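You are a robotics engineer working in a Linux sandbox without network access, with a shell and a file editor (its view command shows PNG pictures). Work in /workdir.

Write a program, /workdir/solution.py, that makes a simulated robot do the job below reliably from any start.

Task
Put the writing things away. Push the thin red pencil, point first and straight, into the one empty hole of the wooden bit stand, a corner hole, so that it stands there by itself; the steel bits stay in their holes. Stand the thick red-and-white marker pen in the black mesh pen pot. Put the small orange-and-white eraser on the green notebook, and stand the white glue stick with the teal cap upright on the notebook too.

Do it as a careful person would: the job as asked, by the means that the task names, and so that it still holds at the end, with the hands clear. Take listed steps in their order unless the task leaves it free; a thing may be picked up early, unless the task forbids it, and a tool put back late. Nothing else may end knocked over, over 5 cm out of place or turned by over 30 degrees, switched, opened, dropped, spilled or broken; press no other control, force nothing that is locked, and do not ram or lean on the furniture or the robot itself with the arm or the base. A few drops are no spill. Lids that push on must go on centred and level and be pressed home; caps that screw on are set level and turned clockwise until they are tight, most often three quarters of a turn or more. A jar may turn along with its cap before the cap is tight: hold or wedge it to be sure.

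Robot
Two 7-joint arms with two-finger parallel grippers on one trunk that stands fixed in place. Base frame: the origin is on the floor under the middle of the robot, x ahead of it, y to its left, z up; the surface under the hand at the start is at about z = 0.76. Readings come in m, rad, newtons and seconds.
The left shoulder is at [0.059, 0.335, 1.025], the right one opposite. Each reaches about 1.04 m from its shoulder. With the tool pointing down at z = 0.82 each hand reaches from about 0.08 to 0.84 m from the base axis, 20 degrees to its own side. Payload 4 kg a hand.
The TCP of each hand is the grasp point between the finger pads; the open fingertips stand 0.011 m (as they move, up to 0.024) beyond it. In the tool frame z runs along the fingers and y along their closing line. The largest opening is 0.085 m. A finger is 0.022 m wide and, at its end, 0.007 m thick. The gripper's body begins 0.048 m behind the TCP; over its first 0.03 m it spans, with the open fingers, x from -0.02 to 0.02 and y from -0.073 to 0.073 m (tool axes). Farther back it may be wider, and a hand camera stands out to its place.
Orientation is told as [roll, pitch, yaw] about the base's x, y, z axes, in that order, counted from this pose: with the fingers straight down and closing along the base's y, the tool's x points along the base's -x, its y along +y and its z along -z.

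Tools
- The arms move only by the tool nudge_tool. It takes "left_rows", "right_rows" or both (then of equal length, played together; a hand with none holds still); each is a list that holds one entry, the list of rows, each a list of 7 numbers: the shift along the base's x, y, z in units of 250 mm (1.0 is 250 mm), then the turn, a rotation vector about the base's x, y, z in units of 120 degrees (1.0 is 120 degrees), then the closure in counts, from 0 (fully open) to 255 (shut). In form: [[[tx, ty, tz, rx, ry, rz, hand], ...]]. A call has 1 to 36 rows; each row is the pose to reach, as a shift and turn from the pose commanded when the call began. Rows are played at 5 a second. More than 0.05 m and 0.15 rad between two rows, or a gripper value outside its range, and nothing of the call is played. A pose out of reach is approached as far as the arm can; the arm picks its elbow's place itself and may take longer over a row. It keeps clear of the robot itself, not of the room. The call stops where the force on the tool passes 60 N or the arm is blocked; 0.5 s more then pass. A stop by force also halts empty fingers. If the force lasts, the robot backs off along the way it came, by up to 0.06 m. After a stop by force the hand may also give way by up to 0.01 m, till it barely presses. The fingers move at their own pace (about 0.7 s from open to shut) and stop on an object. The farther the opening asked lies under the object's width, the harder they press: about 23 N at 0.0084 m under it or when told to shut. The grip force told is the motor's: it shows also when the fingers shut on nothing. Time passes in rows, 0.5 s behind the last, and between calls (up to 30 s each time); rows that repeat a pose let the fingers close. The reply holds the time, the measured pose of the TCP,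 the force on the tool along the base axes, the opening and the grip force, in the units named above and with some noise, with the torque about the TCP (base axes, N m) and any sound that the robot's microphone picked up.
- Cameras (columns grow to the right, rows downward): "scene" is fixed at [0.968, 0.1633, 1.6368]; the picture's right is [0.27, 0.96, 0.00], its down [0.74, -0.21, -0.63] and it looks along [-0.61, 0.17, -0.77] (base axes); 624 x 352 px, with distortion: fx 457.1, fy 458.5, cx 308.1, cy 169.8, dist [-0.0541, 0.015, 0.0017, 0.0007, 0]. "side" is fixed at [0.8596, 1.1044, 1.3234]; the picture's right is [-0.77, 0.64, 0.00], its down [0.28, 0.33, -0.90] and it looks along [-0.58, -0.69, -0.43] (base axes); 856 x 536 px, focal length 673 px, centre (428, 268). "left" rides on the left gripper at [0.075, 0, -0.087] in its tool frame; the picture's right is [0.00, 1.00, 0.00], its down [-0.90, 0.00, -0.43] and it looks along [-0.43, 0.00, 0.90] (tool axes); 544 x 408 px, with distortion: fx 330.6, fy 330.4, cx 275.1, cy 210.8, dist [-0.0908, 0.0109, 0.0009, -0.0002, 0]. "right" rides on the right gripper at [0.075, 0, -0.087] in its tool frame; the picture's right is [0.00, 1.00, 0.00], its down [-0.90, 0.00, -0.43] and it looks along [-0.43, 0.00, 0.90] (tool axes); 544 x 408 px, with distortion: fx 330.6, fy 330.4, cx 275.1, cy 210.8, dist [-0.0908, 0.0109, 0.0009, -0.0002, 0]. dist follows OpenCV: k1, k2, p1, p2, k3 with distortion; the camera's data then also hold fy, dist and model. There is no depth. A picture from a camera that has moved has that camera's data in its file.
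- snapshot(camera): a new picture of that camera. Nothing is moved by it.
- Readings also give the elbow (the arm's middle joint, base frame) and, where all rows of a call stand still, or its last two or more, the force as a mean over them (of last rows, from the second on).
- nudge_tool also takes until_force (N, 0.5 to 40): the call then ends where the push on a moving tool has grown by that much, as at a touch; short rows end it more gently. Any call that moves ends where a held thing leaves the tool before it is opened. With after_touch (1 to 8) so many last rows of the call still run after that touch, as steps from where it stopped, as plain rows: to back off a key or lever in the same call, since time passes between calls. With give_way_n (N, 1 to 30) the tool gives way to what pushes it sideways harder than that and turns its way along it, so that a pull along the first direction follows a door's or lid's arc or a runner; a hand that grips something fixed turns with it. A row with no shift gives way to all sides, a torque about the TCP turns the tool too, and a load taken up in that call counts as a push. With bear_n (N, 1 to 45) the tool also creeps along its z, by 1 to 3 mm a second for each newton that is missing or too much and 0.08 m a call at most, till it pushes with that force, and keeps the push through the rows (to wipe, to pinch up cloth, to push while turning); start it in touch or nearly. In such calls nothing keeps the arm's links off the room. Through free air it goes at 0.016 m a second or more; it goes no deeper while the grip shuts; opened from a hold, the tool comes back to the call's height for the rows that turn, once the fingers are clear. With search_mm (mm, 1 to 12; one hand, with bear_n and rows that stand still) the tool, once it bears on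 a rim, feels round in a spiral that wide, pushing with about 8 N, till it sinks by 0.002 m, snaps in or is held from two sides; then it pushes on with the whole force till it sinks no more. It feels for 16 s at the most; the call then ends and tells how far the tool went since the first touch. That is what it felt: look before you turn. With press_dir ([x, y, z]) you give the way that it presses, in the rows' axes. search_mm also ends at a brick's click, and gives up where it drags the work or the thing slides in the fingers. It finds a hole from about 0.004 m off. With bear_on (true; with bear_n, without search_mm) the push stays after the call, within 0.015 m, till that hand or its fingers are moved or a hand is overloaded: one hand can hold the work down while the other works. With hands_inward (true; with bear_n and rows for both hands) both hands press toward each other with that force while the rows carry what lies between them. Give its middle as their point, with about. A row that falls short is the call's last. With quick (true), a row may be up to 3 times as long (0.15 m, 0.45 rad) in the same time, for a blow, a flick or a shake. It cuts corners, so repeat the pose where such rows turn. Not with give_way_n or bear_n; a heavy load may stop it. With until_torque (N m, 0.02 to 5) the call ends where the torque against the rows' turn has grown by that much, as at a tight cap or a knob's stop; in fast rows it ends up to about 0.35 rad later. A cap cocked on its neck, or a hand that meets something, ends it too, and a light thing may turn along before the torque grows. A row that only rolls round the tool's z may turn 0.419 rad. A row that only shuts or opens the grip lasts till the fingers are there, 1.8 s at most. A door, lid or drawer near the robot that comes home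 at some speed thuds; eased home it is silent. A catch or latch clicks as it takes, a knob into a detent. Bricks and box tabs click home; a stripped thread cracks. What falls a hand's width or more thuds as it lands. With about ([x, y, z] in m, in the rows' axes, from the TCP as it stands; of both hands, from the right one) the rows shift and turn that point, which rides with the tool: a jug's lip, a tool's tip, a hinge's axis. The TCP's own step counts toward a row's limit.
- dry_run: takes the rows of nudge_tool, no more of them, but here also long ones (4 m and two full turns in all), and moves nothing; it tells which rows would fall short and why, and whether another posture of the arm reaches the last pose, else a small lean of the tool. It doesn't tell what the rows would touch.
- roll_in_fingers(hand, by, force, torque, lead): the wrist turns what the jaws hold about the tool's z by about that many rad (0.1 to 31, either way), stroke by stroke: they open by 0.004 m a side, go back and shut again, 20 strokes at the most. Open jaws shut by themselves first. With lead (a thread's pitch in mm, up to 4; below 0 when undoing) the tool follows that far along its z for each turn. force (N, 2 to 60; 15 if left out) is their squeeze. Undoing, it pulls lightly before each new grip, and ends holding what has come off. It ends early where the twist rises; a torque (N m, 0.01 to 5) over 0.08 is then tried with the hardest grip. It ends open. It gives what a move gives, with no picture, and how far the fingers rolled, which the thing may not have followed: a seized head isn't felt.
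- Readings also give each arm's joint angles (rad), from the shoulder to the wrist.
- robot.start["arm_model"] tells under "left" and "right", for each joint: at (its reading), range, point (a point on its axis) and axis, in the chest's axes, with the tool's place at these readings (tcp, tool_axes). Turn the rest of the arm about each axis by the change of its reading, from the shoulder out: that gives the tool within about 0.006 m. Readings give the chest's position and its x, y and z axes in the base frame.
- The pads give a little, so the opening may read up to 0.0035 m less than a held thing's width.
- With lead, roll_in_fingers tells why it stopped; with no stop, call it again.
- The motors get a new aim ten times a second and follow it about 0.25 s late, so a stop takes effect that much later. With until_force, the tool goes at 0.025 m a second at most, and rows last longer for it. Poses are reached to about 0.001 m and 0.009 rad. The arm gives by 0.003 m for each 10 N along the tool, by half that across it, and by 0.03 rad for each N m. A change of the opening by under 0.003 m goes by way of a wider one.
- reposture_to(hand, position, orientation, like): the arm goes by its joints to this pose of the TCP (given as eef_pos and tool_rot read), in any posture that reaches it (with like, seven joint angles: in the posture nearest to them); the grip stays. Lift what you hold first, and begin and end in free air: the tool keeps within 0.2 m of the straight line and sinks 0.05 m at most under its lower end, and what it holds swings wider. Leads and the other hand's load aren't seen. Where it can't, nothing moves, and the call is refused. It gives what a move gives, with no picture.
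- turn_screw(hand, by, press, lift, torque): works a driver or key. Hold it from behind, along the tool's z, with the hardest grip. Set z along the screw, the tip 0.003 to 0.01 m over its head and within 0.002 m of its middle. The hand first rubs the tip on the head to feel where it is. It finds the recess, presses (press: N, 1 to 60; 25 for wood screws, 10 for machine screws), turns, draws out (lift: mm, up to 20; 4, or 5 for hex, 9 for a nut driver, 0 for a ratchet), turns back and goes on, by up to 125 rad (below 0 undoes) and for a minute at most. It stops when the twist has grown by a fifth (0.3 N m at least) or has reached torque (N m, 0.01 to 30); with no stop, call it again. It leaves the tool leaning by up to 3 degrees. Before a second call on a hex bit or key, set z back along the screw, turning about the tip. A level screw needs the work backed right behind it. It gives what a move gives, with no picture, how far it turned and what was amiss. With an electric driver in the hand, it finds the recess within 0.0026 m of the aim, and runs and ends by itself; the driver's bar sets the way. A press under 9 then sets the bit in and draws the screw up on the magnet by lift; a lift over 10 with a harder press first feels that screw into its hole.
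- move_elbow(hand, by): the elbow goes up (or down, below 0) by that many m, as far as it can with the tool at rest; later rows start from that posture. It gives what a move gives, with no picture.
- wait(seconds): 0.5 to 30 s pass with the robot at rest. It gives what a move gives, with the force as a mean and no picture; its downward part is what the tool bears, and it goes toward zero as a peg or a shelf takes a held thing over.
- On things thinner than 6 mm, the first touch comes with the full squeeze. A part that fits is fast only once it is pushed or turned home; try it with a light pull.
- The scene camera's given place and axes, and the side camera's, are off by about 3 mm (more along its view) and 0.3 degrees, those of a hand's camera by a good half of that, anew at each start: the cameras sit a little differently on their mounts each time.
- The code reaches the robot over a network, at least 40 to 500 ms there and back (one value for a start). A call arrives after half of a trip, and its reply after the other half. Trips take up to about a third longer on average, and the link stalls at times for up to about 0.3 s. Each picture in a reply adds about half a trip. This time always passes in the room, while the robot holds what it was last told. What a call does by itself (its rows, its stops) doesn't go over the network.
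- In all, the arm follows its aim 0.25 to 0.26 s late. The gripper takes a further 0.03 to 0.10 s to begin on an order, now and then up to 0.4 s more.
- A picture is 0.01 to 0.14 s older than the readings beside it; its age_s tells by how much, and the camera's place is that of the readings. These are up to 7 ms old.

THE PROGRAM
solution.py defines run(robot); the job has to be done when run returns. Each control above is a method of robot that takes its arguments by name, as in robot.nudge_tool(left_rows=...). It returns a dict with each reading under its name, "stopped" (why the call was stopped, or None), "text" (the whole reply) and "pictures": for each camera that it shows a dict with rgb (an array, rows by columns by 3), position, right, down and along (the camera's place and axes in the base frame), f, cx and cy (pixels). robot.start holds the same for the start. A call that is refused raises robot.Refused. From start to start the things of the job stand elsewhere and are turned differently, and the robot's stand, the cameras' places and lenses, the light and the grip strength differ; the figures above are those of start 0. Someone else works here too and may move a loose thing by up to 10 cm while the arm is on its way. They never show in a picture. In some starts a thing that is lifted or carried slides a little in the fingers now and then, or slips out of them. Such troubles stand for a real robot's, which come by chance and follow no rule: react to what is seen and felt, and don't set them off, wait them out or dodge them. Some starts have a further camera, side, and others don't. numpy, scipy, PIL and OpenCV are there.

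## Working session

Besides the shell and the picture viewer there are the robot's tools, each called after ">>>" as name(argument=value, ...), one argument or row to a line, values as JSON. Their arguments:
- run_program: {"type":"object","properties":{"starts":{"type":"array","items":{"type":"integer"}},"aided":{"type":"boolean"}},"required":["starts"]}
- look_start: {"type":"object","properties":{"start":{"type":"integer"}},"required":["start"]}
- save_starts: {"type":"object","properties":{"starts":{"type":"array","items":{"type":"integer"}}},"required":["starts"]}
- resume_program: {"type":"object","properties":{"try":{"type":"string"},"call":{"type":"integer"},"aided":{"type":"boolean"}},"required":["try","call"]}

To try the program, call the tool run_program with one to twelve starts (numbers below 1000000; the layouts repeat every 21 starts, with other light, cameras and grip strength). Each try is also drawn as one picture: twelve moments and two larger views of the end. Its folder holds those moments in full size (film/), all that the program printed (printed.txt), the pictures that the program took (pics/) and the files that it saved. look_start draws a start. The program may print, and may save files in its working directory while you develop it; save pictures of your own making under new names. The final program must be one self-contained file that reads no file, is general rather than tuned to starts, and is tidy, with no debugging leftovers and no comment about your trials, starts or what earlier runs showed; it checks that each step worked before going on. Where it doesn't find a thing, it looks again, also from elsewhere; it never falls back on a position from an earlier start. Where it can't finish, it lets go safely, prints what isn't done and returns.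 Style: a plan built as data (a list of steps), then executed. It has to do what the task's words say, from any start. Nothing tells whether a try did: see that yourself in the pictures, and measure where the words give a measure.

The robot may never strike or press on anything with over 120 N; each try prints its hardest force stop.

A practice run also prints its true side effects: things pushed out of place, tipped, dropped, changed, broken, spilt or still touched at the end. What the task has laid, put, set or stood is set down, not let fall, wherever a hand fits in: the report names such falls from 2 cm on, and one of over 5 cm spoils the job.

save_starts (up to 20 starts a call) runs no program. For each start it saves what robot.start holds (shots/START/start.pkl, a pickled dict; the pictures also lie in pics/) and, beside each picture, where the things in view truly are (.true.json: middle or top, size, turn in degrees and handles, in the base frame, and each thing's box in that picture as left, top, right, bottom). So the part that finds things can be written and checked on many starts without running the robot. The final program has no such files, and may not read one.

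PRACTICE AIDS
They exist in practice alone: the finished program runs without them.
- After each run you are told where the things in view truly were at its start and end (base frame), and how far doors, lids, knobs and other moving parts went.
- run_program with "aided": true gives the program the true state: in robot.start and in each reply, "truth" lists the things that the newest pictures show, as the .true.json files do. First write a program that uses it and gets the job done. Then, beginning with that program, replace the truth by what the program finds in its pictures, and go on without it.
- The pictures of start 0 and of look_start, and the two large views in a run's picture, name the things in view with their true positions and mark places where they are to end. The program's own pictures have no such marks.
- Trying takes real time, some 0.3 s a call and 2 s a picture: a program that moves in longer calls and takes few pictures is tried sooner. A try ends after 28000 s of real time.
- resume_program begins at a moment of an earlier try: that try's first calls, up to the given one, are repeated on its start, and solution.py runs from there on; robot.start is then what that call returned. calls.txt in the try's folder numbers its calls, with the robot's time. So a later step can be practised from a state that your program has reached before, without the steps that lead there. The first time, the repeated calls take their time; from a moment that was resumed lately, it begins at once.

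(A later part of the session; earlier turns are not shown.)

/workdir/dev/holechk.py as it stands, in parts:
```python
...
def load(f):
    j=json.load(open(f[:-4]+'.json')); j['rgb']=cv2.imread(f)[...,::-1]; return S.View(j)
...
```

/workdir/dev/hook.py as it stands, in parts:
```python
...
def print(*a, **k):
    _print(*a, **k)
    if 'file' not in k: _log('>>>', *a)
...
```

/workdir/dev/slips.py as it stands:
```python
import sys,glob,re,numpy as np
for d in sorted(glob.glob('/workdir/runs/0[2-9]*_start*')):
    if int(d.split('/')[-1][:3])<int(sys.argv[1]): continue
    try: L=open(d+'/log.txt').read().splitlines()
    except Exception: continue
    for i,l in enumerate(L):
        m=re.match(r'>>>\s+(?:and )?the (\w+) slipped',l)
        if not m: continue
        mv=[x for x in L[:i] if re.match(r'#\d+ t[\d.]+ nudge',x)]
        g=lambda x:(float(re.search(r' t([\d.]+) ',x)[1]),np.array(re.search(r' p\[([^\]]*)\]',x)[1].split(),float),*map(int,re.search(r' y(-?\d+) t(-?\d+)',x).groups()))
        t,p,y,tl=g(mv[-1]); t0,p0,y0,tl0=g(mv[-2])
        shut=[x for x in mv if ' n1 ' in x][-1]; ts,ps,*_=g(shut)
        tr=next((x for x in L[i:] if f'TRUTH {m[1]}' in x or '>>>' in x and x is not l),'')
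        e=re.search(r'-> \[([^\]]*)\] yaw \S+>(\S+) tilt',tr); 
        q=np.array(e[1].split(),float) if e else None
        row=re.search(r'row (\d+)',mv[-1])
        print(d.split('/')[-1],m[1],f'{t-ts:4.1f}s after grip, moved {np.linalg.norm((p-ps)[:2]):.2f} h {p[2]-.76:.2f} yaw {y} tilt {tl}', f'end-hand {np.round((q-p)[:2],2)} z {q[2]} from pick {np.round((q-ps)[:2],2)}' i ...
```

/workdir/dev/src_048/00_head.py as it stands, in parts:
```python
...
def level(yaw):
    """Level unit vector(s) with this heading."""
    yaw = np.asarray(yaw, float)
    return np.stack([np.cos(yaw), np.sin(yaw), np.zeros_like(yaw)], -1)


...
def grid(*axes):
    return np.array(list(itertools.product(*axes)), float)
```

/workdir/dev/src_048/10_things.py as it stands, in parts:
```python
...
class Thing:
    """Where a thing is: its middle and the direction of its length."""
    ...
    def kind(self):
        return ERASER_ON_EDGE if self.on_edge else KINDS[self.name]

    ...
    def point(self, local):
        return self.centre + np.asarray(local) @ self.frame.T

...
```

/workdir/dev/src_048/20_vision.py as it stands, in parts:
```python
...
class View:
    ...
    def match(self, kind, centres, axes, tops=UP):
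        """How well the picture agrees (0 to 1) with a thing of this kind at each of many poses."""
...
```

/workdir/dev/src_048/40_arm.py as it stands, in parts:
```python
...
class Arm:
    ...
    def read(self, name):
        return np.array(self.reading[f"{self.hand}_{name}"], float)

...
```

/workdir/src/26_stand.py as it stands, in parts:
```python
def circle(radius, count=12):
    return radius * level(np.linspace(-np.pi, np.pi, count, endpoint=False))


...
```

```bash
cd /workdir && cat > dev/moves.py <<'E'
# jumps of things that were not in the hand, and the gap left to the nearest known thing
import glob,re,pickle,numpy as np,sys
sys.path.insert(0,'/workdir/dev'); import good_050 as S
def th(n,t):
    up=n=='pot' or (n=='glue' and t['centre'][2]>0.8)
    return S.Thing(n,np.array(t['centre']),S.UP if up else S.level(np.radians(t['yaw']-(90 if n=='notebook' else 0))))
def rim(t):
    L,W,_=t.kind.size
    if t.upright: return t.centre[:2]+S.circle(W/2,60)[:,:2]
    a=np.linspace(-.5,.5,60); return t.point(np.vstack([S.grid(a*L,(-W/2,W/2),(0,)),S.grid((-L/2,L/2),a*W,(0,))]))[:,:2]
tot=0
for d in sorted(glob.glob('runs/03[3-9]_*')+glob.glob('runs/04[0-69]*')+glob.glob('runs/05*')):
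    try: L=open(d+'/log.txt').read().splitlines()
    except: continue
    if not any('TRUTH' in l for l in L): continue
    tot+=1; n=0; grip=-99; snaps=[]
    for l in L:
        m=re.match(r'#(\d+) snap',l)
        if m: n=int(m[1]); snaps.append(n)
        m=re.match(r'#(\d+) t\S+ nudge \w n1 ',l)
        if m: grip=int(m[1])
        m=re.match(r'\s+TRUTH (\w+) \[(.*?)\] -> \[(.*?)\]',l)
        if m:
            a,b=(np.array(x.split(),float) for x in (m[2],m[3]))
            if abs(a[2]-b[2])<0.002 and 0.015<np.linalg.norm(a-b)<0.11 and len(snaps)>1 and grip<snaps[-2]:
                T=pickle.load(open(f'{d}/v{n:03d}.pkl','rb'))['truth']; me=rim(th(m[1],T[m[1]]))
                g=sorted((np.linalg.norm(me[:,None]-rim(th(k,t)),axis=2).min(),k) for k,t in T.items() if k in S.KINDS and k!=m[1])[0]
                print(d[5:],n,m[1],f'{np.linalg.norm(a-b):.3f} gap {g[0]:.3f} {g[1]}')
print(tot)
E
python dev/moves.py | awk '{k=$3" "$4" "$5" "$6" "$7; if(!(k in s)){s[k]=1; print}}' | sort -k6 -n | head -40; for r in 037 038 039 040 041 042 043 044 045 046 049 051; do python dev/slips.py $r; done > /tmp/sl.txt 2>/dev/null; awk '{n[$2]++; for(i=1;i<=NF;i++) if($i=="z" && $(i+1)<0.5) f[$2]++} END{for(k in n) print k,n[k],"floor",f[k]+0}' /tmp/sl.txt; grep -E 'marker|glue' /tmp/sl.txt | cut -c1-150 | sort -k2,2 -k9,9n | awk '{print substr($0,1,3) substr($0,10)}'
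```

```text
033_start2 218 eraser 0.028 gap 0.000 notebook
037_start58 99 glue 0.022 gap 0.000 notebook
038_start117 101 glue 0.035 gap 0.000 eraser
038_start117 104 glue 0.066 gap 0.000 notebook
039_start138 79 eraser 0.021 gap 0.000 notebook
039_start145 75 eraser 0.015 gap 0.000 notebook
041_start125 152 glue 0.025 gap 0.000 notebook
041_start125 161 glue 0.028 gap 0.000 notebook
049_start184 94 glue 0.032 gap 0.000 notebook
131
036_start36 84 marker 0.084 gap 0.001 pencil
037_start58 102 glue 0.031 gap 0.001 notebook
037_start58 106 glue 0.049 gap 0.001 notebook
037_start58 122 glue 0.047 gap 0.001 notebook
038_start117 80 eraser 0.020 gap 0.001 notebook
049_start181 114 glue 0.017 gap 0.001 notebook
049_start184 97 glue 0.103 gap 0.001 notebook
041_start125 149 glue 0.027 gap 0.002 notebook
039_start125 115 glue 0.024 gap 0.003 notebook
041_start125 116 glue 0.027 gap 0.007 notebook
039_start131 12 pencil 0.099 gap 0.010 stand
042_start3 28 eraser 0.079 gap 0.010 stand
049_start186 13 pencil 0.062 gap 0.010 pot
051_start206 27 pencil 0.062 gap 0.012 stand
039_start125 112 glue 0.021 gap 0.013 eraser
044_start169 75 eraser 0.025 gap 0.013 notebook
039_start130 237 eraser 0.021 gap 0.014 notebook
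037_start58 96 glue 0.091 gap 0.015 notebook
049_start189 81 eraser 0.026 gap 0.015 notebook
037_start53 12 pencil 0.062 gap 0.016 stand
040_start130 13 pencil 0.080 gap 0.016 stand
044_start170 12 pencil 0.050 gap 0.017 stand
036_start7 12 pencil 0.088 gap 0.018 stand
045_start125 104 eraser 0.023 gap 0.018 notebook
037_start58 126 glue 0.108 gap 0.020 notebook
039_start125 91 eraser 0.022 gap 0.021 notebook
046_start178 76 marker 0.045 gap 0.021 stand
049_start185 148 eraser 0.090 gap 0.024 notebook
038_start122 12 pencil 0.050 gap 0.025 stand
049_start182 53 marker 0.096 gap 0.025 glue
pencil 162 floor 0
eraser 138 floor 0
marker 157 floor 20
glue 106 floor 9
041125 glue  1.3s after grip, moved 0.00 h 0.07 yaw 31 tilt 17 end-hand [0.   0.04] z 0.773 from pick [0.   0.04]
041125 glue  1.3s after grip, moved 0.00 h 0.07 yaw 31 tilt 17 end-hand [0.   0.04] z 0.773 from pick [0.   0.04]
041125 glue  1.3s after grip, moved 0.00 h 0.07 yaw 31 tilt 17 end-hand [0.   0.04] z 0.773 from pick [0.   0.04]
041125 glue  1.3s after grip, moved 0.00 h 0.07 yaw 31 tilt 17 end-hand [0.   0.04] z 0.773 from pick [0.   0.04]
041125 glue  1.3s after grip, moved 0.00 h 0.07 yaw 31 tilt 17 end-hand [0.   0.04] z 0.773 from pick [0.   0.04]
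049185 glue  1.6s after grip, moved 0.00 h 0.07 yaw -85 tilt 45 end-hand [ 0.   -0.03] z 0.773 from pick [ 0.   -0.03]
049185 glue  1.6s after grip, moved 0.00 h 0.07 yaw -85 tilt 45 end-hand [ 0.   -0.03] z 0.773 from pick [ 0.   -0.03]
049185 glue  1.6s after grip, moved 0.00 h 0.07 yaw -85 tilt 45 end-hand [ 0.   -0.03] z 0.773 from pick [ 0.   -0.03]
049185 glue  1.6s after grip, moved 0.00 h 0.07 yaw -85 tilt 45 end-hand [ 0.   -0.03] z 0.773 from pick [ 0.   -0.03]
049185 glue  1.6s after grip, moved 0.00 h 0.07 yaw -85 tilt 45 end-hand [ 0.   -0.03] z 0.773 from pick [ 0.   -0.03]
049185 glue  1.6s after grip, moved 0.00 h 0.07 yaw -85 tilt 45 end-hand [ 0.   -0.03] z 0.773 from pick [ 0.   -0.03]
049185 glue  1.6s after grip, moved 0.00 h 0.07 yaw -85 tilt 45 end-hand [ 0.   -0.03] z 0.773 from pick [ 0.   -0.03]
049185 glue  1.6s after grip, moved 0.00 h 0.07 yaw -85 tilt 45 end-hand [ 0.   -0.03] z 0.773 from pick [ 0.   -0.03]
049185 glue  1.6s after grip, moved 0.00 h 0.07 yaw -85 tilt 45 end-hand [ 0.   -0.03] z 0.773 from pick [ 0.   -0.03]
049185 glue  1.6s after grip, moved 0.00 h 0.07 yaw -85 tilt 45 end-hand [ 0.   -0.03] z 0.773 from pick [ 0.   -0.03]
049185 glue  1.6s after grip, moved 0.00 h 0.07 yaw -85 tilt 45 end-hand [ 0.   -0.03] z 0.773 from pick [ 0.   -0.03]
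044166 glue  7.6s after grip, moved 0.56 h 0.14 yaw -16 tilt 40 end-hand [-0.08  0.02] z 0.821 from pick [0.43 0.24]
044166 glue  7.6s after grip, moved 0.56 h 0.14 yaw -16 tilt 40 end-hand [-0.08  0.02] z 0.821 from pick [0.43 0.24]
044166 glue  7.6s after grip, moved 0.56 h 0.14 yaw -16 tilt 40 end-hand [-0.08  0.02] z 0.821 from pick [0.43 0.24]
044166 glue  7.6s after grip, moved 0.56 h 0.14 yaw -16 tilt 40 end-hand [-0.08  0.02] z 0.821 from pick [0.43 0.24]
044166 glue  7.6s after grip, moved 0.56 h 0.14 yaw -16 tilt 40 end-hand [-0.08  0.02] z 0.821 from pick [0.43 0.24]
044166 glue  7.6s after grip, moved 0.56 h 0.14 yaw -16 tilt 40 end-hand [-0.08  0.02] z 0.821 from pick [0.43 0.24]
044166 glue  7.6s after grip, moved 0.56 h 0.14 yaw -16 tilt 40 end-hand [-0.08  0.02] z 0.821 from pick [0.43 0.24]
044166 glue  7.6s after grip, moved 0.56 h 0.14 yaw -16 tilt 40 end-hand [-0.08  0.02] z 0.821 from pick [0.43 0.24]
045172 glue 10.4s after grip, moved 0.59 h 0.14 yaw 40 tilt 55 end-hand [0. 0.] z 0.821 from pick [0.58 0.12]
045172 glue 10.4s after grip, moved 0.59 h 0.14 yaw 40 tilt 55 end-hand [0. 0.] z 0.821 from pick [0.58 0.12]
045172 glue 10.4s after grip, moved 0.59 h 0.14 yaw 40 tilt 55 end-hand [0. 0.] z 0.821 from pick [0.58 0.12]
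045172 glue 10.4s after grip, moved 0.59 h 0.14 yaw 40 tilt 55 end-hand [0. 0.] z 0.821 from pick [0.58 0.12]
045172 glue 10.4s after grip, moved 0.59 h 0.14 yaw 40 tilt 55 end-hand [0. 0.] z 0.821 from pick [0.58 0.12]
045172 glue 10.4s after grip, moved 0.59 h 0.14 yaw 40 tilt 55 end-hand [0. 0.] z 0.821 from pick [0.58 0.12]
045172 glue 10.4s after grip, moved 0.59 h 0.14 yaw 40 tilt 55 end-hand [0. 0.] z 0.821 from pick [0.58 0.12]
045172 glue 10.4s after grip, moved 0.59 h 0.14 yaw 40 tilt 55 end-hand [0. 0.] z 0.821 from pick [0.58 0.12]
045172 glue 10.4s after grip, moved 0.59 h 0.14 yaw 40 tilt 55 end-hand [0. 0.] z 0.821 from pick [0.58 0.12]
049186 glue  9.0s after grip, moved 0.52 h 0.14 yaw 67 tilt 20 end-hand [0. 0.] z 0.821 from pick [0.06 0.51]
049186 glue  9.0s after grip, moved 0.52 h 0.14 yaw 67 tilt 20 end-hand [0. 0.] z 0.821 from pick [0.06 0.51]
049186 glue  9.0s after grip, moved 0.52 h 0.14 yaw 67 tilt 20 end-hand [0. 0.] z 0.821 from pick [0.06 0.51]
049186 glue  9.0s after grip, moved 0.52 h 0.14 yaw 67 tilt 20 end-hand [0. 0.] z 0.821 from pick [0.06 0.51]
049186 glue  9.0s after grip, moved 0.52 h 0.14 yaw 67 tilt 20 end-hand [0. 0.] z 0.821 from pick [0.06 0.51]
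049186 glue  9.0s after grip, moved 0.52 h 0.14 yaw 67 tilt 20 end-hand [0. 0.] z 0.821 from pick [0.06 0.51]
049186 glue  9.0s after grip, moved 0.52 h 0.14 yaw 67 tilt 20 end-hand [0. 0.] z 0.821 from pick [0.06 0.51]
049186 glue  9.0s after grip, moved 0.52 h 0.14 yaw 67 tilt 20 end-hand [0. 0.] z 0.821 from pick [0.06 0.51]
049186 glue  9.0s after grip, moved 0.52 h 0.14 yaw 67 tilt 20 end-hand [0. 0.] z 0.821 from pick [0.06 0.51]
049186 glue  9.0s after grip, moved 0.52 h 0.14 yaw 67 tilt 20 end-hand [0. 0.] z 0.821 from pick [0.06 0.51]
049186 glue  9.0s after grip, moved 0.52 h 0.14 yaw 67 tilt 20 end-hand [0. 0.] z 0.821 from pick [0.06 0.51]
049185 glue  4.6s after grip, moved 0.13 h 0.21 yaw 72 tilt 27 end-hand [-0.05 -0.03] z 0.773 from pick [0.   0.09]
049185 glue  4.6s after grip, moved 0.13 h 0.21 yaw 72 tilt 27 end-hand [-0.05 -0.03] z 0.773 from pick [0.   0.09]
049185 glue  4.6s after grip, moved 0.13 h 0.21 yaw 72 tilt 27 end-hand [-0.05 -0.03] z 0.773 from pick [0.   0.09]
049185 glue  4.6s after grip, moved 0.13 h 0.21 yaw 72 tilt 27 end-hand [-0.05 -0.03] z 0.773 from pick [0.   0.09]
049185 glue  4.6s after grip, moved 0.13 h 0.21 yaw 72 tilt 27 end-hand [-0.05 -0.03] z 0.773 from pick [0.   0.09]
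049185 glue  4.6s after grip, moved 0.13 h 0.21 yaw 72 tilt 27 end-hand [-0.05 -0.03] z 0.773 from pick [0.   0.09]
049185 glue  4.6s after grip, moved 0.13 h 0.21 yaw 72 tilt 27 end-hand [-0.05 -0.03] z 0.773 from pick [0.   0.09]
049185 glue  4.6s after grip, moved 0.13 h 0.21 yaw 72 tilt 27 end-hand [-0.05 -0.03] z 0.773 from pick [0.   0.09]
049185 glue  4.6s after grip, moved 0.13 h 0.21 yaw 72 tilt 27 end-hand [-0.05 -0.03] z 0.773 from pick [0.   0.09]
049185 glue  4.6s after grip, moved 0.13 h 0.21 yaw 72 tilt 27 end-hand [-0.05 -0.03] z 0.773 from pick [0.   0.09]
049185 glue  4.6s after grip, moved 0.13 h 0.21 yaw 72 tilt 27 end-hand [-0.05 -0.03] z 0.773 from pick [0.   0.09]
051205 glue  3.9s after grip, moved 0.13 h 0.24 yaw -73 tilt 44 end-hand [-0.12 -0.1 ] z 0.772 from pick [ 0.01 -0.06]
051205 glue  3.9s after grip, moved 0.13 h 0.24 yaw -73 tilt 44 end-hand [-0.12 -0.1 ] z 0.772 from pick [ 0.01 -0.06]
051205 glue  3.9s after grip, moved 0.13 h 0.24 yaw -73 tilt 44 end-hand [-0.12 -0.1 ] z 0.772 from pick [ 0.01 -0.06]
051205 glue  3.9s after grip, moved 0.13 h 0.24 yaw -73 tilt 44 end-hand [-0.12 -0.1 ] z 0.772 from pick [ 0.01 -0.06]
051205 glue  3.9s after grip, moved 0.13 h 0.24 yaw -73 tilt 44 end-hand [-0.12 -0.1 ] z 0.772 from pick [ 0.01 -0.06]
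051205 glue  3.9s after grip, moved 0.13 h 0.24 yaw -73 tilt 44 end-hand [-0.12 -0.1 ] z 0.772 from pick [ 0.01 -0.06]
051205 glue  3.9s after grip, moved 0.13 h 0.24 yaw -73 tilt 44 end-hand [-0.12 -0.1 ] z 0.772 from pick [ 0.01 -0.06]
051205 glue  3.9s after grip, moved 0.13 h 0.24 yaw -73 tilt 44 end-hand [-0.12 -0.1 ] z 0.772 from pick [ 0.01 -0.06]
051205 glue  3.9s after grip, moved 0.13 h 0.24 yaw -73 tilt 44 end-hand [-0.12 -0.1 ] z 0.772 from pick [ 0.01 -0.06]
051205 glue  3.9s after grip, moved 0.13 h 0.24 yaw -73 tilt 44 end-hand [-0.12 -0.1 ] z 0.772 from pick [ 0.01 -0.06]
051205 glue  3.9s after grip, moved 0.13 h 0.24 yaw -73 tilt 44 end-hand [-0.12 -0.1 ] z 0.772 from pick [ 0.01 -0.06]
051205 glue  3.9s after grip, moved 0.13 h 0.24 yaw -73 tilt 44 end-hand [-0.12 -0.1 ] z 0.772 from pick [ 0.01 -0.06]
038125 glue  4.3s after grip, moved 0.24 h 0.25 yaw -26 tilt 40 end-hand [ 0.05 -0.04] z 0.786 from pick [ 0.29 -0.06]
038125 glue  4.3s after grip, moved 0.24 h 0.25 yaw -26 tilt 40 end-hand [ 0.05 -0.04] z 0.786 from pick [ 0.29 -0.06]
0417 glue  5.4s after grip, moved 0.37 h 0.25 yaw 5 tilt 21 end-hand [-0.2  -0.12] z 0.773 from pick [0.14 0.04]
0417 glue  5.4s after grip, moved 0.37 h 0.25 yaw 5 tilt 21 end-hand [-0.2  -0.12] z 0.773 from pick [0.14 0.04]
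0417 glue  5.4s after grip, moved 0.37 h 0.25 yaw 5 tilt 21 end-hand [-0.2  -0.12] z 0.773 from pick [0.14 0.04]
0417 glue  5.4s after grip, moved 0.37 h 0.25 yaw 5 tilt 21 end-hand [-0.2  -0.12] z 0.773 from pick [0.14 0.04]
0417 glue  5.4s after grip, moved 0.37 h 0.25 yaw 5 tilt 21 end-hand [-0.2  -0.12] z 0.773 from pick [0.14 0.04]
045178 glue  9.2s after grip, moved 0.49 h 0.25 yaw 50 tilt 40 end-hand [-0.08 -0.02] z 0.773 from pick [0.15 0.41]
045178 glue  9.2s after grip, moved 0.49 h 0.25 yaw 50 tilt 40 end-hand [-0.08 -0.02] z 0.773 from pick [0.15 0.41]
045178 glue  9.2s after grip, moved 0.49 h 0.25 yaw 50 tilt 40 end-hand [-0.08 -0.02] z 0.773 from pick [0.15 0.41]
045178 glue  9.2s after grip, moved 0.49 h 0.25 yaw 50 tilt 40 end-hand [-0.08 -0.02] z 0.773 from pick [0.15 0.41]
045178 glue  9.2s after grip, moved 0.49 h 0.25 yaw 50 tilt 40 end-hand [-0.08 -0.02] z 0.773 from pick [0.15 0.41]
045178 glue  9.2s after grip, moved 0.49 h 0.25 yaw 50 tilt 40 end-hand [-0.08 -0.02] z 0.773 from pick [0.15 0.41]
045178 glue  9.2s after grip, moved 0.49 h 0.25 yaw 50 tilt 40 end-hand [-0.08 -0.02] z 0.773 from pick [0.15 0.41]
045178 glue  9.2s after grip, moved 0.49 h 0.25 yaw 50 tilt 40 end-hand [-0.08 -0.02] z 0.773 from pick [0.15 0.41]
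045178 glue  9.2s after grip, moved 0.49 h 0.25 yaw 50 tilt 40 end-hand [-0.08 -0.02] z 0.773 from pick [0.15 0.41]
04653 glue  4.9s after grip, moved 0.37 h 0.25 yaw 39 tilt 24 end-hand [-0.06 -0.06] z 0.782 from pick [0.12 0.26]
04653 glue  4.9s after grip, moved 0.37 h 0.25 yaw 39 tilt 24 end-hand [-0.06 -0.06] z 0.782 from pick [0.12 0.26]
04653 glue  4.9s after grip, moved 0.37 h 0.25 yaw 39 tilt 24 end-hand [-0.06 -0.06] z 0.782 from pick [0.12 0.26]
04653 glue  4.9s after grip, moved 0.37 h 0.25 yaw 39 tilt 24 end-hand [-0.06 -0.06] z 0.782 from pick [0.12 0.26]
04653 glue  4.9s after grip, moved 0.37 h 0.25 yaw 39 tilt 24 end-hand [-0.06 -0.06] z 0.782 from pick [0.12 0.26]
04653 glue  4.9s after grip, moved 0.37 h 0.25 yaw 39 tilt 24 end-hand [-0.06 -0.06] z 0.782 from pick [0.12 0.26]
04653 glue  4.9s after grip, moved 0.37 h 0.25 yaw 39 tilt 24 end-hand [-0.06 -0.06] z 0.782 from pick [0.12 0.26]
04653 glue  4.9s after grip, moved 0.37 h 0.25 yaw 39 tilt 24 end-hand [-0.06 -0.06] z 0.782 from pick [0.12 0.26]
04653 glue  4.9s after grip, moved 0.37 h 0.25 yaw 39 tilt 24 end-hand [-0.06 -0.06] z 0.782 from pick [0.12 0.26]
04653 glue  4.9s after grip, moved 0.37 h 0.25 yaw 39 tilt 24 end-hand [-0.06 -0.06] z 0.782 from pick [0.12 0.26]
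04053 glue  5.3s after grip, moved 0.44 h 0.27 yaw 4 tilt 20 end-hand [-0.03 -0.13] z 0.773 from pick [0.17 0.27]
04053 glue  5.3s after grip, moved 0.44 h 0.27 yaw 4 tilt 20 end-hand [-0.03 -0.13] z 0.773 from pick [0.17 0.27]
04053 glue  5.3s after grip, moved 0.44 h 0.27 yaw 4 tilt 20 end-hand [-0.03 -0.13] z 0.773 from pick [0.17 0.27]
04053 glue  5.3s after grip, moved 0.44 h 0.27 yaw 4 tilt 20 end-hand [-0.03 -0.13] z 0.773 from pick [0.17 0.27]
045178 glue 11.1s after grip, moved 0.43 h 0.33 yaw -84 tilt -14 end-hand [0.15 0.04] z 0.013 from pick [ 0.1  -0.39]
045178 glue 11.1s after grip, moved 0.43 h 0.33 yaw -84 tilt -14 end-hand [0.15 0.04] z 0.013 from pick [ 0.1  -0.39]
045178 glue 11.1s after grip, moved 0.43 h 0.33 yaw -84 tilt -14 end-hand [0.15 0.04] z 0.013 from pick [ 0.1  -0.39]
045178 glue 11.1s after grip, moved 0.43 h 0.33 yaw -84 tilt -14 end-hand [0.15 0.04] z 0.013 from pick [ 0.1  -0.39]
045178 glue 11.1s after grip, moved 0.43 h 0.33 yaw -84 tilt -14 end-hand [0.15 0.04] z 0.013 from pick [ 0.1  -0.39]
045178 glue 11.1s after grip, moved 0.43 h 0.33 yaw -84 tilt -14 end-hand [0.15 0.04] z 0.013 from pick [ 0.1  -0.39]
045178 glue 11.1s after grip, moved 0.43 h 0.33 yaw -84 tilt -14 end-hand [0.15 0.04] z 0.013 from pick [ 0.1  -0.39]
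045178 glue 11.1s after grip, moved 0.43 h 0.33 yaw -84 tilt -14 end-hand [0.15 0.04] z 0.013 from pick [ 0.1  -0.39]
045178 glue 11.1s after grip, moved 0.43 h 0.33 yaw -84 tilt -14 end-hand [0.15 0.04] z 0.013 from pick [ 0.1  -0.39]
03753 marker  1.3s after grip, moved 0.00 h 0.07 yaw -90 tilt 45 end-hand [-0.   -0.05] z 0.769 from pick [-0.   -0.05]
03755 marker  1.4s after grip, moved 0.00 h 0.07 yaw 44 tilt 35 end-hand [0.05 0.03] z 0.77 from pick [0.05 0.03]
038120 marker  1.4s after grip, moved 0.00 h 0.07 yaw 47 tilt 26 stayed
038120 marker  1.4s after grip, moved 0.00 h 0.07 yaw 47 tilt 26 stayed
039125 marker  1.4s after grip, moved 0.00 h 0.07 yaw 44 tilt 45 end-hand [-0.06 -0.22] z 0.968 from pick [-0.06 -0.22]
039125 marker  1.4s after grip, moved 0.00 h 0.07 yaw 44 tilt 45 end-hand [-0.06 -0.22] z 0.968 from pick [-0.06 -0.22]
039125 marker  1.4s after grip, moved 0.00 h 0.07 yaw 44 tilt 45 end-hand [-0.06 -0.22] z 0.968 from pick [-0.06 -0.22]
040119 marker  1.6s after grip, moved 0.00 h 0.07 yaw 44 tilt 26 end-hand [0.04 0.04] z 0.769 from pick [0.04 0.04]
040119 marker  1.6s after grip, moved 0.00 h 0.07 yaw 44 tilt 26 end-hand [0.04 0.04] z 0.769 from pick [0.04 0.04]
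< truncated lines 160-182 >
... end-hand [-0.18 -0.22] z 0.967 from pick [-0.18 -0.22]
051192 marker  1.4s after grip, moved 0.00 h 0.07 yaw 44 tilt 45 end-hand [-0.18 -0.22] z 0.967 from pick [-0.18 -0.22]
051192 marker  1.4s after grip, moved 0.00 h 0.07 yaw 44 tilt 45 end-hand [-0.18 -0.22] z 0.967 from pick [-0.18 -0.22]
051192 marker  1.4s after grip, moved 0.00 h 0.07 yaw 44 tilt 45 end-hand [-0.18 -0.22] z 0.967 from pick [-0.18 -0.22]
051192 marker  1.4s after grip, moved 0.00 h 0.07 yaw 44 tilt 45 end-hand [-0.18 -0.22] z 0.967 from pick [-0.18 -0.22]
051192 marker  1.4s after grip, moved 0.00 h 0.07 yaw 44 tilt 45 end-hand [-0.18 -0.22] z 0.967 from pick [-0.18 -0.22]
051192 marker  1.4s after grip, moved 0.00 h 0.07 yaw 44 tilt 45 end-hand [-0.18 -0.22] z 0.967 from pick [-0.18 -0.22]
051192 marker  1.4s after grip, moved 0.00 h 0.07 yaw 44 tilt 45 end-hand [-0.18 -0.22] z 0.967 from pick [-0.18 -0.22]
051192 marker  1.4s after grip, moved 0.00 h 0.07 yaw 44 tilt 45 end-hand [-0.18 -0.22] z 0.967 from pick [-0.18 -0.22]
051192 marker  1.4s after grip, moved 0.00 h 0.07 yaw 44 tilt 45 end-hand [-0.18 -0.22] z 0.967 from pick [-0.18 -0.22]
051197 marker  1.4s after grip, moved 0.00 h 0.07 yaw 42 tilt 45 end-hand [-0.11 -0.26] z 0.973 from pick [-0.11 -0.26]
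051197 marker  1.4s after grip, moved 0.00 h 0.07 yaw 42 tilt 45 end-hand [-0.11 -0.26] z 0.973 from pick [-0.11 -0.26]
051197 marker  1.4s after grip, moved 0.00 h 0.07 yaw 42 tilt 45 end-hand [-0.11 -0.26] z 0.973 from pick [-0.11 -0.26]
051197 marker  1.4s after grip, moved 0.00 h 0.07 yaw 42 tilt 45 end-hand [-0.11 -0.26] z 0.973 from pick [-0.11 -0.26]
051197 marker  1.4s after grip, moved 0.00 h 0.07 yaw 42 tilt 45 end-hand [-0.11 -0.26] z 0.973 from pick [-0.11 -0.26]
051197 marker  1.4s after grip, moved 0.00 h 0.07 yaw 42 tilt 45 end-hand [-0.11 -0.26] z 0.973 from pick [-0.11 -0.26]
051197 marker  1.4s after grip, moved 0.00 h 0.07 yaw 42 tilt 45 end-hand [-0.11 -0.26] z 0.973 from pick [-0.11 -0.26]
051197 marker  1.4s after grip, moved 0.00 h 0.07 yaw 42 tilt 45 end-hand [-0.11 -0.26] z 0.973 from pick [-0.11 -0.26]
051197 marker  1.4s after grip, moved 0.00 h 0.07 yaw 42 tilt 45 end-hand [-0.11 -0.26] z 0.973 from pick [-0.11 -0.26]
051197 marker  1.4s after grip, moved 0.00 h 0.07 yaw 42 tilt 45 end-hand [-0.11 -0.26] z 0.973 from pick [-0.11 -0.26]
051197 marker  1.4s after grip, moved 0.00 h 0.07 yaw 42 tilt 45 end-hand [-0.11 -0.26] z 0.973 from pick [-0.11 -0.26]
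051197 marker  1.4s after grip, moved 0.00 h 0.07 yaw 42 tilt 45 end-hand [-0.11 -0.26] z 0.973 from pick [-0.11 -0.26]
04153 marker  3.6s after grip, moved 0.06 h 0.18 yaw 74 tilt 30 end-hand [0.04 0.08] z 0.769 from pick [-0.    0.03]
04153 marker  3.6s after grip, moved 0.06 h 0.18 yaw 74 tilt 30 end-hand [0.04 0.08] z 0.769 from pick [-0.    0.03]
04153 marker  3.6s after grip, moved 0.06 h 0.18 yaw 74 tilt 30 end-hand [0.04 0.08] z 0.769 from pick [-0.    0.03]
04153 marker  3.6s after grip, moved 0.06 h 0.18 yaw 74 tilt 30 end-hand [0.04 0.08] z 0.769 from pick [-0.    0.03]
04153 marker  3.6s after grip, moved 0.06 h 0.18 yaw 74 tilt 30 end-hand [0.04 0.08] z 0.769 from pick [-0.    0.03]
038120 marker  3.8s after grip, moved 0.08 h 0.20 yaw 56 tilt -3 end-hand [ 0.03 -0.07] z 0.768 from pick [-0.05 -0.04]
038120 marker  3.8s after grip, moved 0.08 h 0.20 yaw 56 tilt -3 end-hand [ 0.03 -0.07] z 0.768 from pick [-0.05 -0.04]
038125 marker  3.7s after grip, moved 0.06 h 0.20 yaw 54 tilt 11 end-hand [0.07 0.07] z 0.769 from pick [0.01 0.03]
038125 marker  3.7s after grip, moved 0.06 h 0.20 yaw 54 tilt 11 end-hand [0.07 0.07] z 0.769 from pick [0.01 0.03]
04135 marker  3.8s after grip, moved 0.10 h 0.20 yaw 63 tilt -9 end-hand [-0.    0.04] z 0.768 from pick [-0.07 -0.04]
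04135 marker  3.8s after grip, moved 0.10 h 0.20 yaw 63 tilt -9 end-hand [-0.    0.04] z 0.768 from pick [-0.07 -0.04]
04135 marker  3.8s after grip, moved 0.10 h 0.20 yaw 63 tilt -9 end-hand [-0.    0.04] z 0.768 from pick [-0.07 -0.04]
04135 marker  3.8s after grip, moved 0.10 h 0.20 yaw 63 tilt -9 end-hand [-0.    0.04] z 0.768 from pick [-0.07 -0.04]
04135 marker  3.8s after grip, moved 0.10 h 0.20 yaw 63 tilt -9 end-hand [-0.    0.04] z 0.768 from pick [-0.07 -0.04]
04135 marker  5.8s after grip, moved 0.19 h 0.20 yaw -17 tilt 14 end-hand [-0.23  0.15] z 0.009 from pick [-0.31 -0.02]
04135 marker  5.8s after grip, moved 0.19 h 0.20 yaw -17 tilt 14 end-hand [-0.23  0.15] z 0.009 from pick [-0.31 -0.02]
04135 marker  5.8s after grip, moved 0.19 h 0.20 yaw -17 tilt 14 end-hand [-0.23  0.15] z 0.009 from pick [-0.31 -0.02]
04135 marker  5.8s after grip, moved 0.19 h 0.20 yaw -17 tilt 14 end-hand [-0.23  0.15] z 0.009 from pick [-0.31 -0.02]
04135 marker  5.8s after grip, moved 0.19 h 0.20 yaw -17 tilt 14 end-hand [-0.23  0.15] z 0.009 from pick [-0.31 -0.02]
04154 marker 15.8s after grip, moved 0.47 h 0.20 yaw 75 tilt -45 end-hand [-0.01 -0.03] z 0.831 from pick [ 0.01 -0.5 ]
04154 marker 15.8s after grip, moved 0.47 h 0.20 yaw 75 tilt -45 end-hand [-0.01 -0.03] z 0.831 from pick [ 0.01 -0.5 ]
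04154 marker 15.8s after grip, moved 0.47 h 0.20 yaw 75 tilt -45 end-hand [-0.01 -0.03] z 0.831 from pick [ 0.01 -0.5 ]
04154 marker 15.8s after grip, moved 0.47 h 0.20 yaw 75 tilt -45 end-hand [-0.01 -0.03] z 0.831 from pick [ 0.01 -0.5 ]
04154 marker 15.8s after grip, moved 0.47 h 0.20 yaw 75 tilt -45 end-hand [-0.01 -0.03] z 0.831 from pick [ 0.01 -0.5 ]
049191 marker  4.2s after grip, moved 0.04 h 0.20 yaw 44 tilt 20 end-hand [0.06 0.06] z 0.77 from pick [0.03 0.03]
049191 marker  4.2s after grip, moved 0.04 h 0.20 yaw 44 tilt 20 end-hand [0.06 0.06] z 0.77 from pick [0.03 0.03]
049191 marker  4.2s after grip, moved 0.04 h 0.20 yaw 44 tilt 20 end-hand [0.06 0.06] z 0.77 from pick [0.03 0.03]
049191 marker  4.2s after grip, moved 0.04 h 0.20 yaw 44 tilt 20 end-hand [0.06 0.06] z 0.77 from pick [0.03 0.03]
049191 marker  4.2s after grip, moved 0.04 h 0.20 yaw 44 tilt 20 end-hand [0.06 0.06] z 0.77 from pick [0.03 0.03]
049191 marker  4.2s after grip, moved 0.04 h 0.20 yaw 44 tilt 20 end-hand [0.06 0.06] z 0.77 from pick [0.03 0.03]
049191 marker  4.2s after grip, moved 0.04 h 0.20 yaw 44 tilt 20 end-hand [0.06 0.06] z 0.77 from pick [0.03 0.03]
049191 marker  4.2s after grip, moved 0.04 h 0.20 yaw 44 tilt 20 end-hand [0.06 0.06] z 0.77 from pick [0.03 0.03]
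049191 marker  4.2s after grip, moved 0.04 h 0.20 yaw 44 tilt 20 end-hand [0.06 0.06] z 0.77 from pick [0.03 0.03]
049191 marker  4.2s after grip, moved 0.04 h 0.20 yaw 44 tilt 20 end-hand [0.06 0.06] z 0.77 from pick [0.03 0.03]
049191 marker  4.2s after grip, moved 0.04 h 0.20 yaw 44 tilt 20 end-hand [0.06 0.06] z 0.77 from pick [0.03 0.03]
040130 marker  4.0s after grip, moved 0.06 h 0.21 yaw 51 tilt 7 end-hand [0.08 0.04] z 0.77 from pick [0.02 0.03]
040130 marker  4.0s after grip, moved 0.06 h 0.21 yaw 51 tilt 7 end-hand [0.08 0.04] z 0.77 from pick [0.02 0.03]
040130 marker  4.0s after grip, moved 0.06 h 0.21 yaw 51 tilt 7 end-hand [0.08 0.04] z 0.77 from pick [0.02 0.03]
040130 marker  4.0s after grip, moved 0.06 h 0.21 yaw 51 tilt 7 end-hand [0.08 0.04] z 0.77 from pick [0.02 0.03]
04035 marker  5.4s after grip, moved 0.23 h 0.21 yaw 75 tilt -64 end-hand [-0.03 -0.16] z 0.769 from pick [-0.19 -0.32]
04035 marker  5.4s after grip, moved 0.23 h 0.21 yaw 75 tilt -64 end-hand [-0.03 -0.16] z 0.769 from pick [-0.19 -0.32]
04035 marker  5.4s after grip, moved 0.23 h 0.21 yaw 75 tilt -64 end-hand [-0.03 -0.16] z 0.769 from pick [-0.19 -0.32]
04035 marker  5.4s after grip, moved 0.23 h 0.21 yaw 75 tilt -64 end-hand [-0.03 -0.16] z 0.769 from pick [-0.19 -0.32]
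040130 marker  3.9s after grip, moved 0.04 h 0.22 yaw 49 tilt 11 end-hand [0.06 0.06] z 0.77 from pick [0.03 0.03]
040130 marker  3.9s after grip, moved 0.04 h 0.22 yaw 49 tilt 11 end-hand [0.06 0.06] z 0.77 from pick [0.03 0.03]
040130 marker  3.9s after grip, moved 0.04 h 0.22 yaw 49 tilt 11 end-hand [0.06 0.06] z 0.77 from pick [0.03 0.03]
040130 marker  3.9s after grip, moved 0.04 h 0.22 yaw 49 tilt 11 end-hand [0.06 0.06] z 0.77 from pick [0.03 0.03]
0404 marker  4.0s after grip, moved 0.06 h 0.22 yaw 50 tilt 4 end-hand [0.04 0.01] z 0.77 from pick [-0.02 -0.01]
0404 marker  4.0s after grip, moved 0.06 h 0.22 yaw 50 tilt 4 end-hand [0.04 0.01] z 0.77 from pick [-0.02 -0.01]
0404 marker  4.0s after grip, moved 0.06 h 0.22 yaw 50 tilt 4 end-hand [0.04 0.01] z 0.77 from pick [-0.02 -0.01]
0404 marker  4.0s after grip, moved 0.06 h 0.22 yaw 50 tilt 4 end-hand [0.04 0.01] z 0.77 from pick [-0.02 -0.01]
0404 marker  4.3s after grip, moved 0.10 h 0.23 yaw 58 tilt -5 end-hand [-0.05 -0.01] z 0.77 from pick [-0.06 -0.1 ]
0404 marker  4.3s after grip, moved 0.10 h 0.23 yaw 58 tilt -5 end-hand [-0.05 -0.01] z 0.77 from pick [-0.06 -0.1 ]
0404 marker  4.3s after grip, moved 0.10 h 0.23 yaw 58 tilt -5 end-hand [-0.05 -0.01] z 0.77 from pick [-0.06 -0.1 ]
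0404 marker  4.3s after grip, moved 0.10 h 0.23 yaw 58 tilt -5 end-hand [-0.05 -0.01] z 0.77 from pick [-0.06 -0.1 ]
045125 marker 10.3s after grip, moved 0.35 h 0.23 yaw 75 tilt -45 end-hand [-0.   -0.03] z 0.829 from pick [-0.16 -0.34]
045125 marker 10.3s after grip, moved 0.35 h 0.23 yaw 75 tilt -45 end-hand [-0.   -0.03] z 0.829 from pick [-0.16 -0.34]
045125 marker 10.3s after grip, moved 0.35 h 0.23 yaw 75 tilt -45 end-hand [-0.   -0.03] z 0.829 from pick [-0.16 -0.34]
045125 marker 10.3s after grip, moved 0.35 h 0.23 yaw 75 tilt -45 end-hand [-0.   -0.03] z 0.829 from pick [-0.16 -0.34]
045125 marker 10.3s after grip, moved 0.35 h 0.23 yaw 75 tilt -45 end-hand [-0.   -0.03] z 0.829 from pick [-0.16 -0.34]
045125 marker 10.3s after grip, moved 0.35 h 0.23 yaw 75 tilt -45 end-hand [-0.   -0.03] z 0.829 from pick [-0.16 -0.34]
045125 marker 10.3s after grip, moved 0.35 h 0.23 yaw 75 tilt -45 end-hand [-0.   -0.03] z 0.829 from pick [-0.16 -0.34]
045125 marker 10.3s after grip, moved 0.35 h 0.23 yaw 75 tilt -45 end-hand [-0.   -0.03] z 0.829 from pick [-0.16 -0.34]
045125 marker 10.3s after grip, moved 0.35 h 0.23 yaw 75 tilt -45 end-hand [-0.   -0.03] z 0.829 from pick [-0.16 -0.34]
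039130 marker  4.6s after grip, moved 0.14 h 0.25 yaw 45 tilt -7 end-hand [-0.14  0.1 ] z 0.008 from pick [-0.24  0.  ]
039130 marker  4.6s after grip, moved 0.14 h 0.25 yaw 45 tilt -7 end-hand [-0.14  0.1 ] z 0.008 from pick [-0.24  0.  ]
039130 marker  4.6s after grip, moved 0.14 h 0.25 yaw 45 tilt -7 end-hand [-0.14  0.1 ] z 0.008 from pick [-0.24  0.  ]
041125 marker  8.3s after grip, moved 0.35 h 0.25 yaw 75 tilt -45 end-hand [ 0.19 -0.01] z 0.77 from pick [ 0.03 -0.32]
041125 marker  8.3s after grip, moved 0.35 h 0.25 yaw 75 tilt -45 end-hand [ 0.19 -0.01] z 0.77 from pick [ 0.03 -0.32]
041125 marker  8.3s after grip, moved 0.35 h 0.25 yaw 75 tilt -45 end-hand [ 0.19 -0.01] z 0.77 from pick [ 0.03 -0.32]
041125 marker  8.3s after grip, moved 0.35 h 0.25 yaw 75 tilt -45 end-hand [ 0.19 -0.01] z 0.77 from pick [ 0.03 -0.32]
041125 marker  8.3s after grip, moved 0.35 h 0.25 yaw 75 tilt -45 end-hand [ 0.19 -0.01] z 0.77 from pick [ 0.03 -0.32]
04054 marker  8.8s after grip, moved 0.38 h 0.27 yaw 75 tilt -44 end-hand [-0.   -0.02] z 0.827 from pick [ 0.11 -0.38]
04054 marker  8.8s after grip, moved 0.38 h 0.27 yaw 75 tilt -44 end-hand [-0.   -0.02] z 0.827 from pick [ 0.11 -0.38]
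04054 marker  8.8s after grip, moved 0.38 h 0.27 yaw 75 tilt -44 end-hand [-0.   -0.02] z 0.827 from pick [ 0.11 -0.38]
04054 marker  8.8s after grip, moved 0.38 h 0.27 yaw 75 tilt -44 end-hand [-0.   -0.02] z 0.827 from pick [ 0.11 -0.38]
046178 marker  6.9s after grip, moved 0.20 h 0.27 yaw 90 tilt -44 end-hand [-0.   -0.05] z 0.769 from pick [ 0.02 -0.25]
046178 marker  6.9s after grip, moved 0.20 h 0.27 yaw 90 tilt -44 end-hand [-0.   -0.05] z 0.769 from pick [ 0.02 -0.25]
046178 marker  6.9s after grip, moved 0.20 h 0.27 yaw 90 tilt -44 end-hand [-0.   -0.05] z 0.769 from pick [ 0.02 -0.25]
046178 marker  6.9s after grip, moved 0.20 h 0.27 yaw 90 tilt -44 end-hand [-0.   -0.05] z 0.769 from pick [ 0.02 -0.25]
046178 marker  6.9s after grip, moved 0.20 h 0.27 yaw 90 tilt -44 end-hand [-0.   -0.05] z 0.769 from pick [ 0.02 -0.25]
046178 marker  6.9s after grip, moved 0.20 h 0.27 yaw 90 tilt -44 end-hand [-0.   -0.05] z 0.769 from pick [ 0.02 -0.25]
046178 marker  6.9s after grip, moved 0.20 h 0.27 yaw 90 tilt -44 end-hand [-0.   -0.05] z 0.769 from pick [ 0.02 -0.25]
046178 marker  6.9s after grip, moved 0.20 h 0.27 yaw 90 tilt -44 end-hand [-0.   -0.05] z 0.769 from pick [ 0.02 -0.25]
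046178 marker  6.9s after grip, moved 0.20 h 0.27 yaw 90 tilt -44 end-hand [-0.   -0.05] z 0.769 from pick [ 0.02 -0.25]
046178 marker  6.9s after grip, moved 0.20 h 0.27 yaw 90 tilt -44 end-hand [-0.   -0.05] z 0.769 from pick [ 0.02 -0.25]
051208 marker  6.1s after grip, moved 0.15 h 0.27 yaw 60 tilt -45 end-hand [-0.23  0.23] z 0.009 from pick [-0.34  0.12]
051208 marker  6.1s after grip, moved 0.15 h 0.27 yaw 60 tilt -45 end-hand [-0.23  0.23] z 0.009 from pick [-0.34  0.12]
051208 marker  6.1s after grip, moved 0.15 h 0.27 yaw 60 tilt -45 end-hand [-0.23  0.23] z 0.009 from pick [-0.34  0.12]
051208 marker  6.1s after grip, moved 0.15 h 0.27 yaw 60 tilt -45 end-hand [-0.23  0.23] z 0.009 from pick [-0.34  0.12]
051208 marker  6.1s after grip, moved 0.15 h 0.27 yaw 60 tilt -45 end-hand [-0.23  0.23] z 0.009 from pick [-0.34  0.12]
051208 marker  6.1s after grip, moved 0.15 h 0.27 yaw 60 tilt -45 end-hand [-0.23  0.23] z 0.009 from pick [-0.34  0.12]
051208 marker  6.1s after grip, moved 0.15 h 0.27 yaw 60 tilt -45 end-hand [-0.23  0.23] z 0.009 from pick [-0.34  0.12]
051208 marker  6.1s after grip, moved 0.15 h 0.27 yaw 60 tilt -45 end-hand [-0.23  0.23] z 0.009 from pick [-0.34  0.12]
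051208 marker  6.1s after grip, moved 0.15 h 0.27 yaw 60 tilt -45 end-hand [-0.23  0.23] z 0.009 from pick [-0.34  0.12]
051208 marker  6.1s after grip, moved 0.15 h 0.27 yaw 60 tilt -45 end-hand [-0.23  0.23] z 0.009 from pick [-0.34  0.12]
051208 marker  6.1s after grip, moved 0.15 h 0.27 yaw 60 tilt -45 end-hand [-0.23  0.23] z 0.009 from pick [-0.34  0.12]
051208 marker  6.1s after grip, moved 0.15 h 0.27 yaw 60 tilt -45 end-hand [-0.23  0.23] z 0.009 from pick [-0.34  0.12]
03754 marker  5.2s after grip, moved 0.21 h 0.30 yaw -13 tilt 5 end-hand [-0.04  0.05] z 0.769 from pick [-0.03 -0.16]
04154 marker  5.5s after grip, moved 0.22 h 0.30 yaw -2 tilt -2 end-hand [-0.03  0.01] z 0.769 from pick [-0.05 -0.21]
04154 marker  5.5s after grip, moved 0.22 h 0.30 yaw -2 tilt -2 end-hand [-0.03  0.01] z 0.769 from pick [-0.05 -0.21]
04154 marker  5.5s after grip, moved 0.22 h 0.30 yaw -2 tilt -2 end-hand [-0.03  0.01] z 0.769 from pick [-0.05 -0.21]
04154 marker  5.5s after grip, moved 0.22 h 0.30 yaw -2 tilt -2 end-hand [-0.03  0.01] z 0.769 from pick [-0.05 -0.21]
04154 marker  5.5s after grip, moved 0.22 h 0.30 yaw -2 tilt -2 end-hand [-0.03  0.01] z 0.769 from pick [-0.05 -0.21]
```

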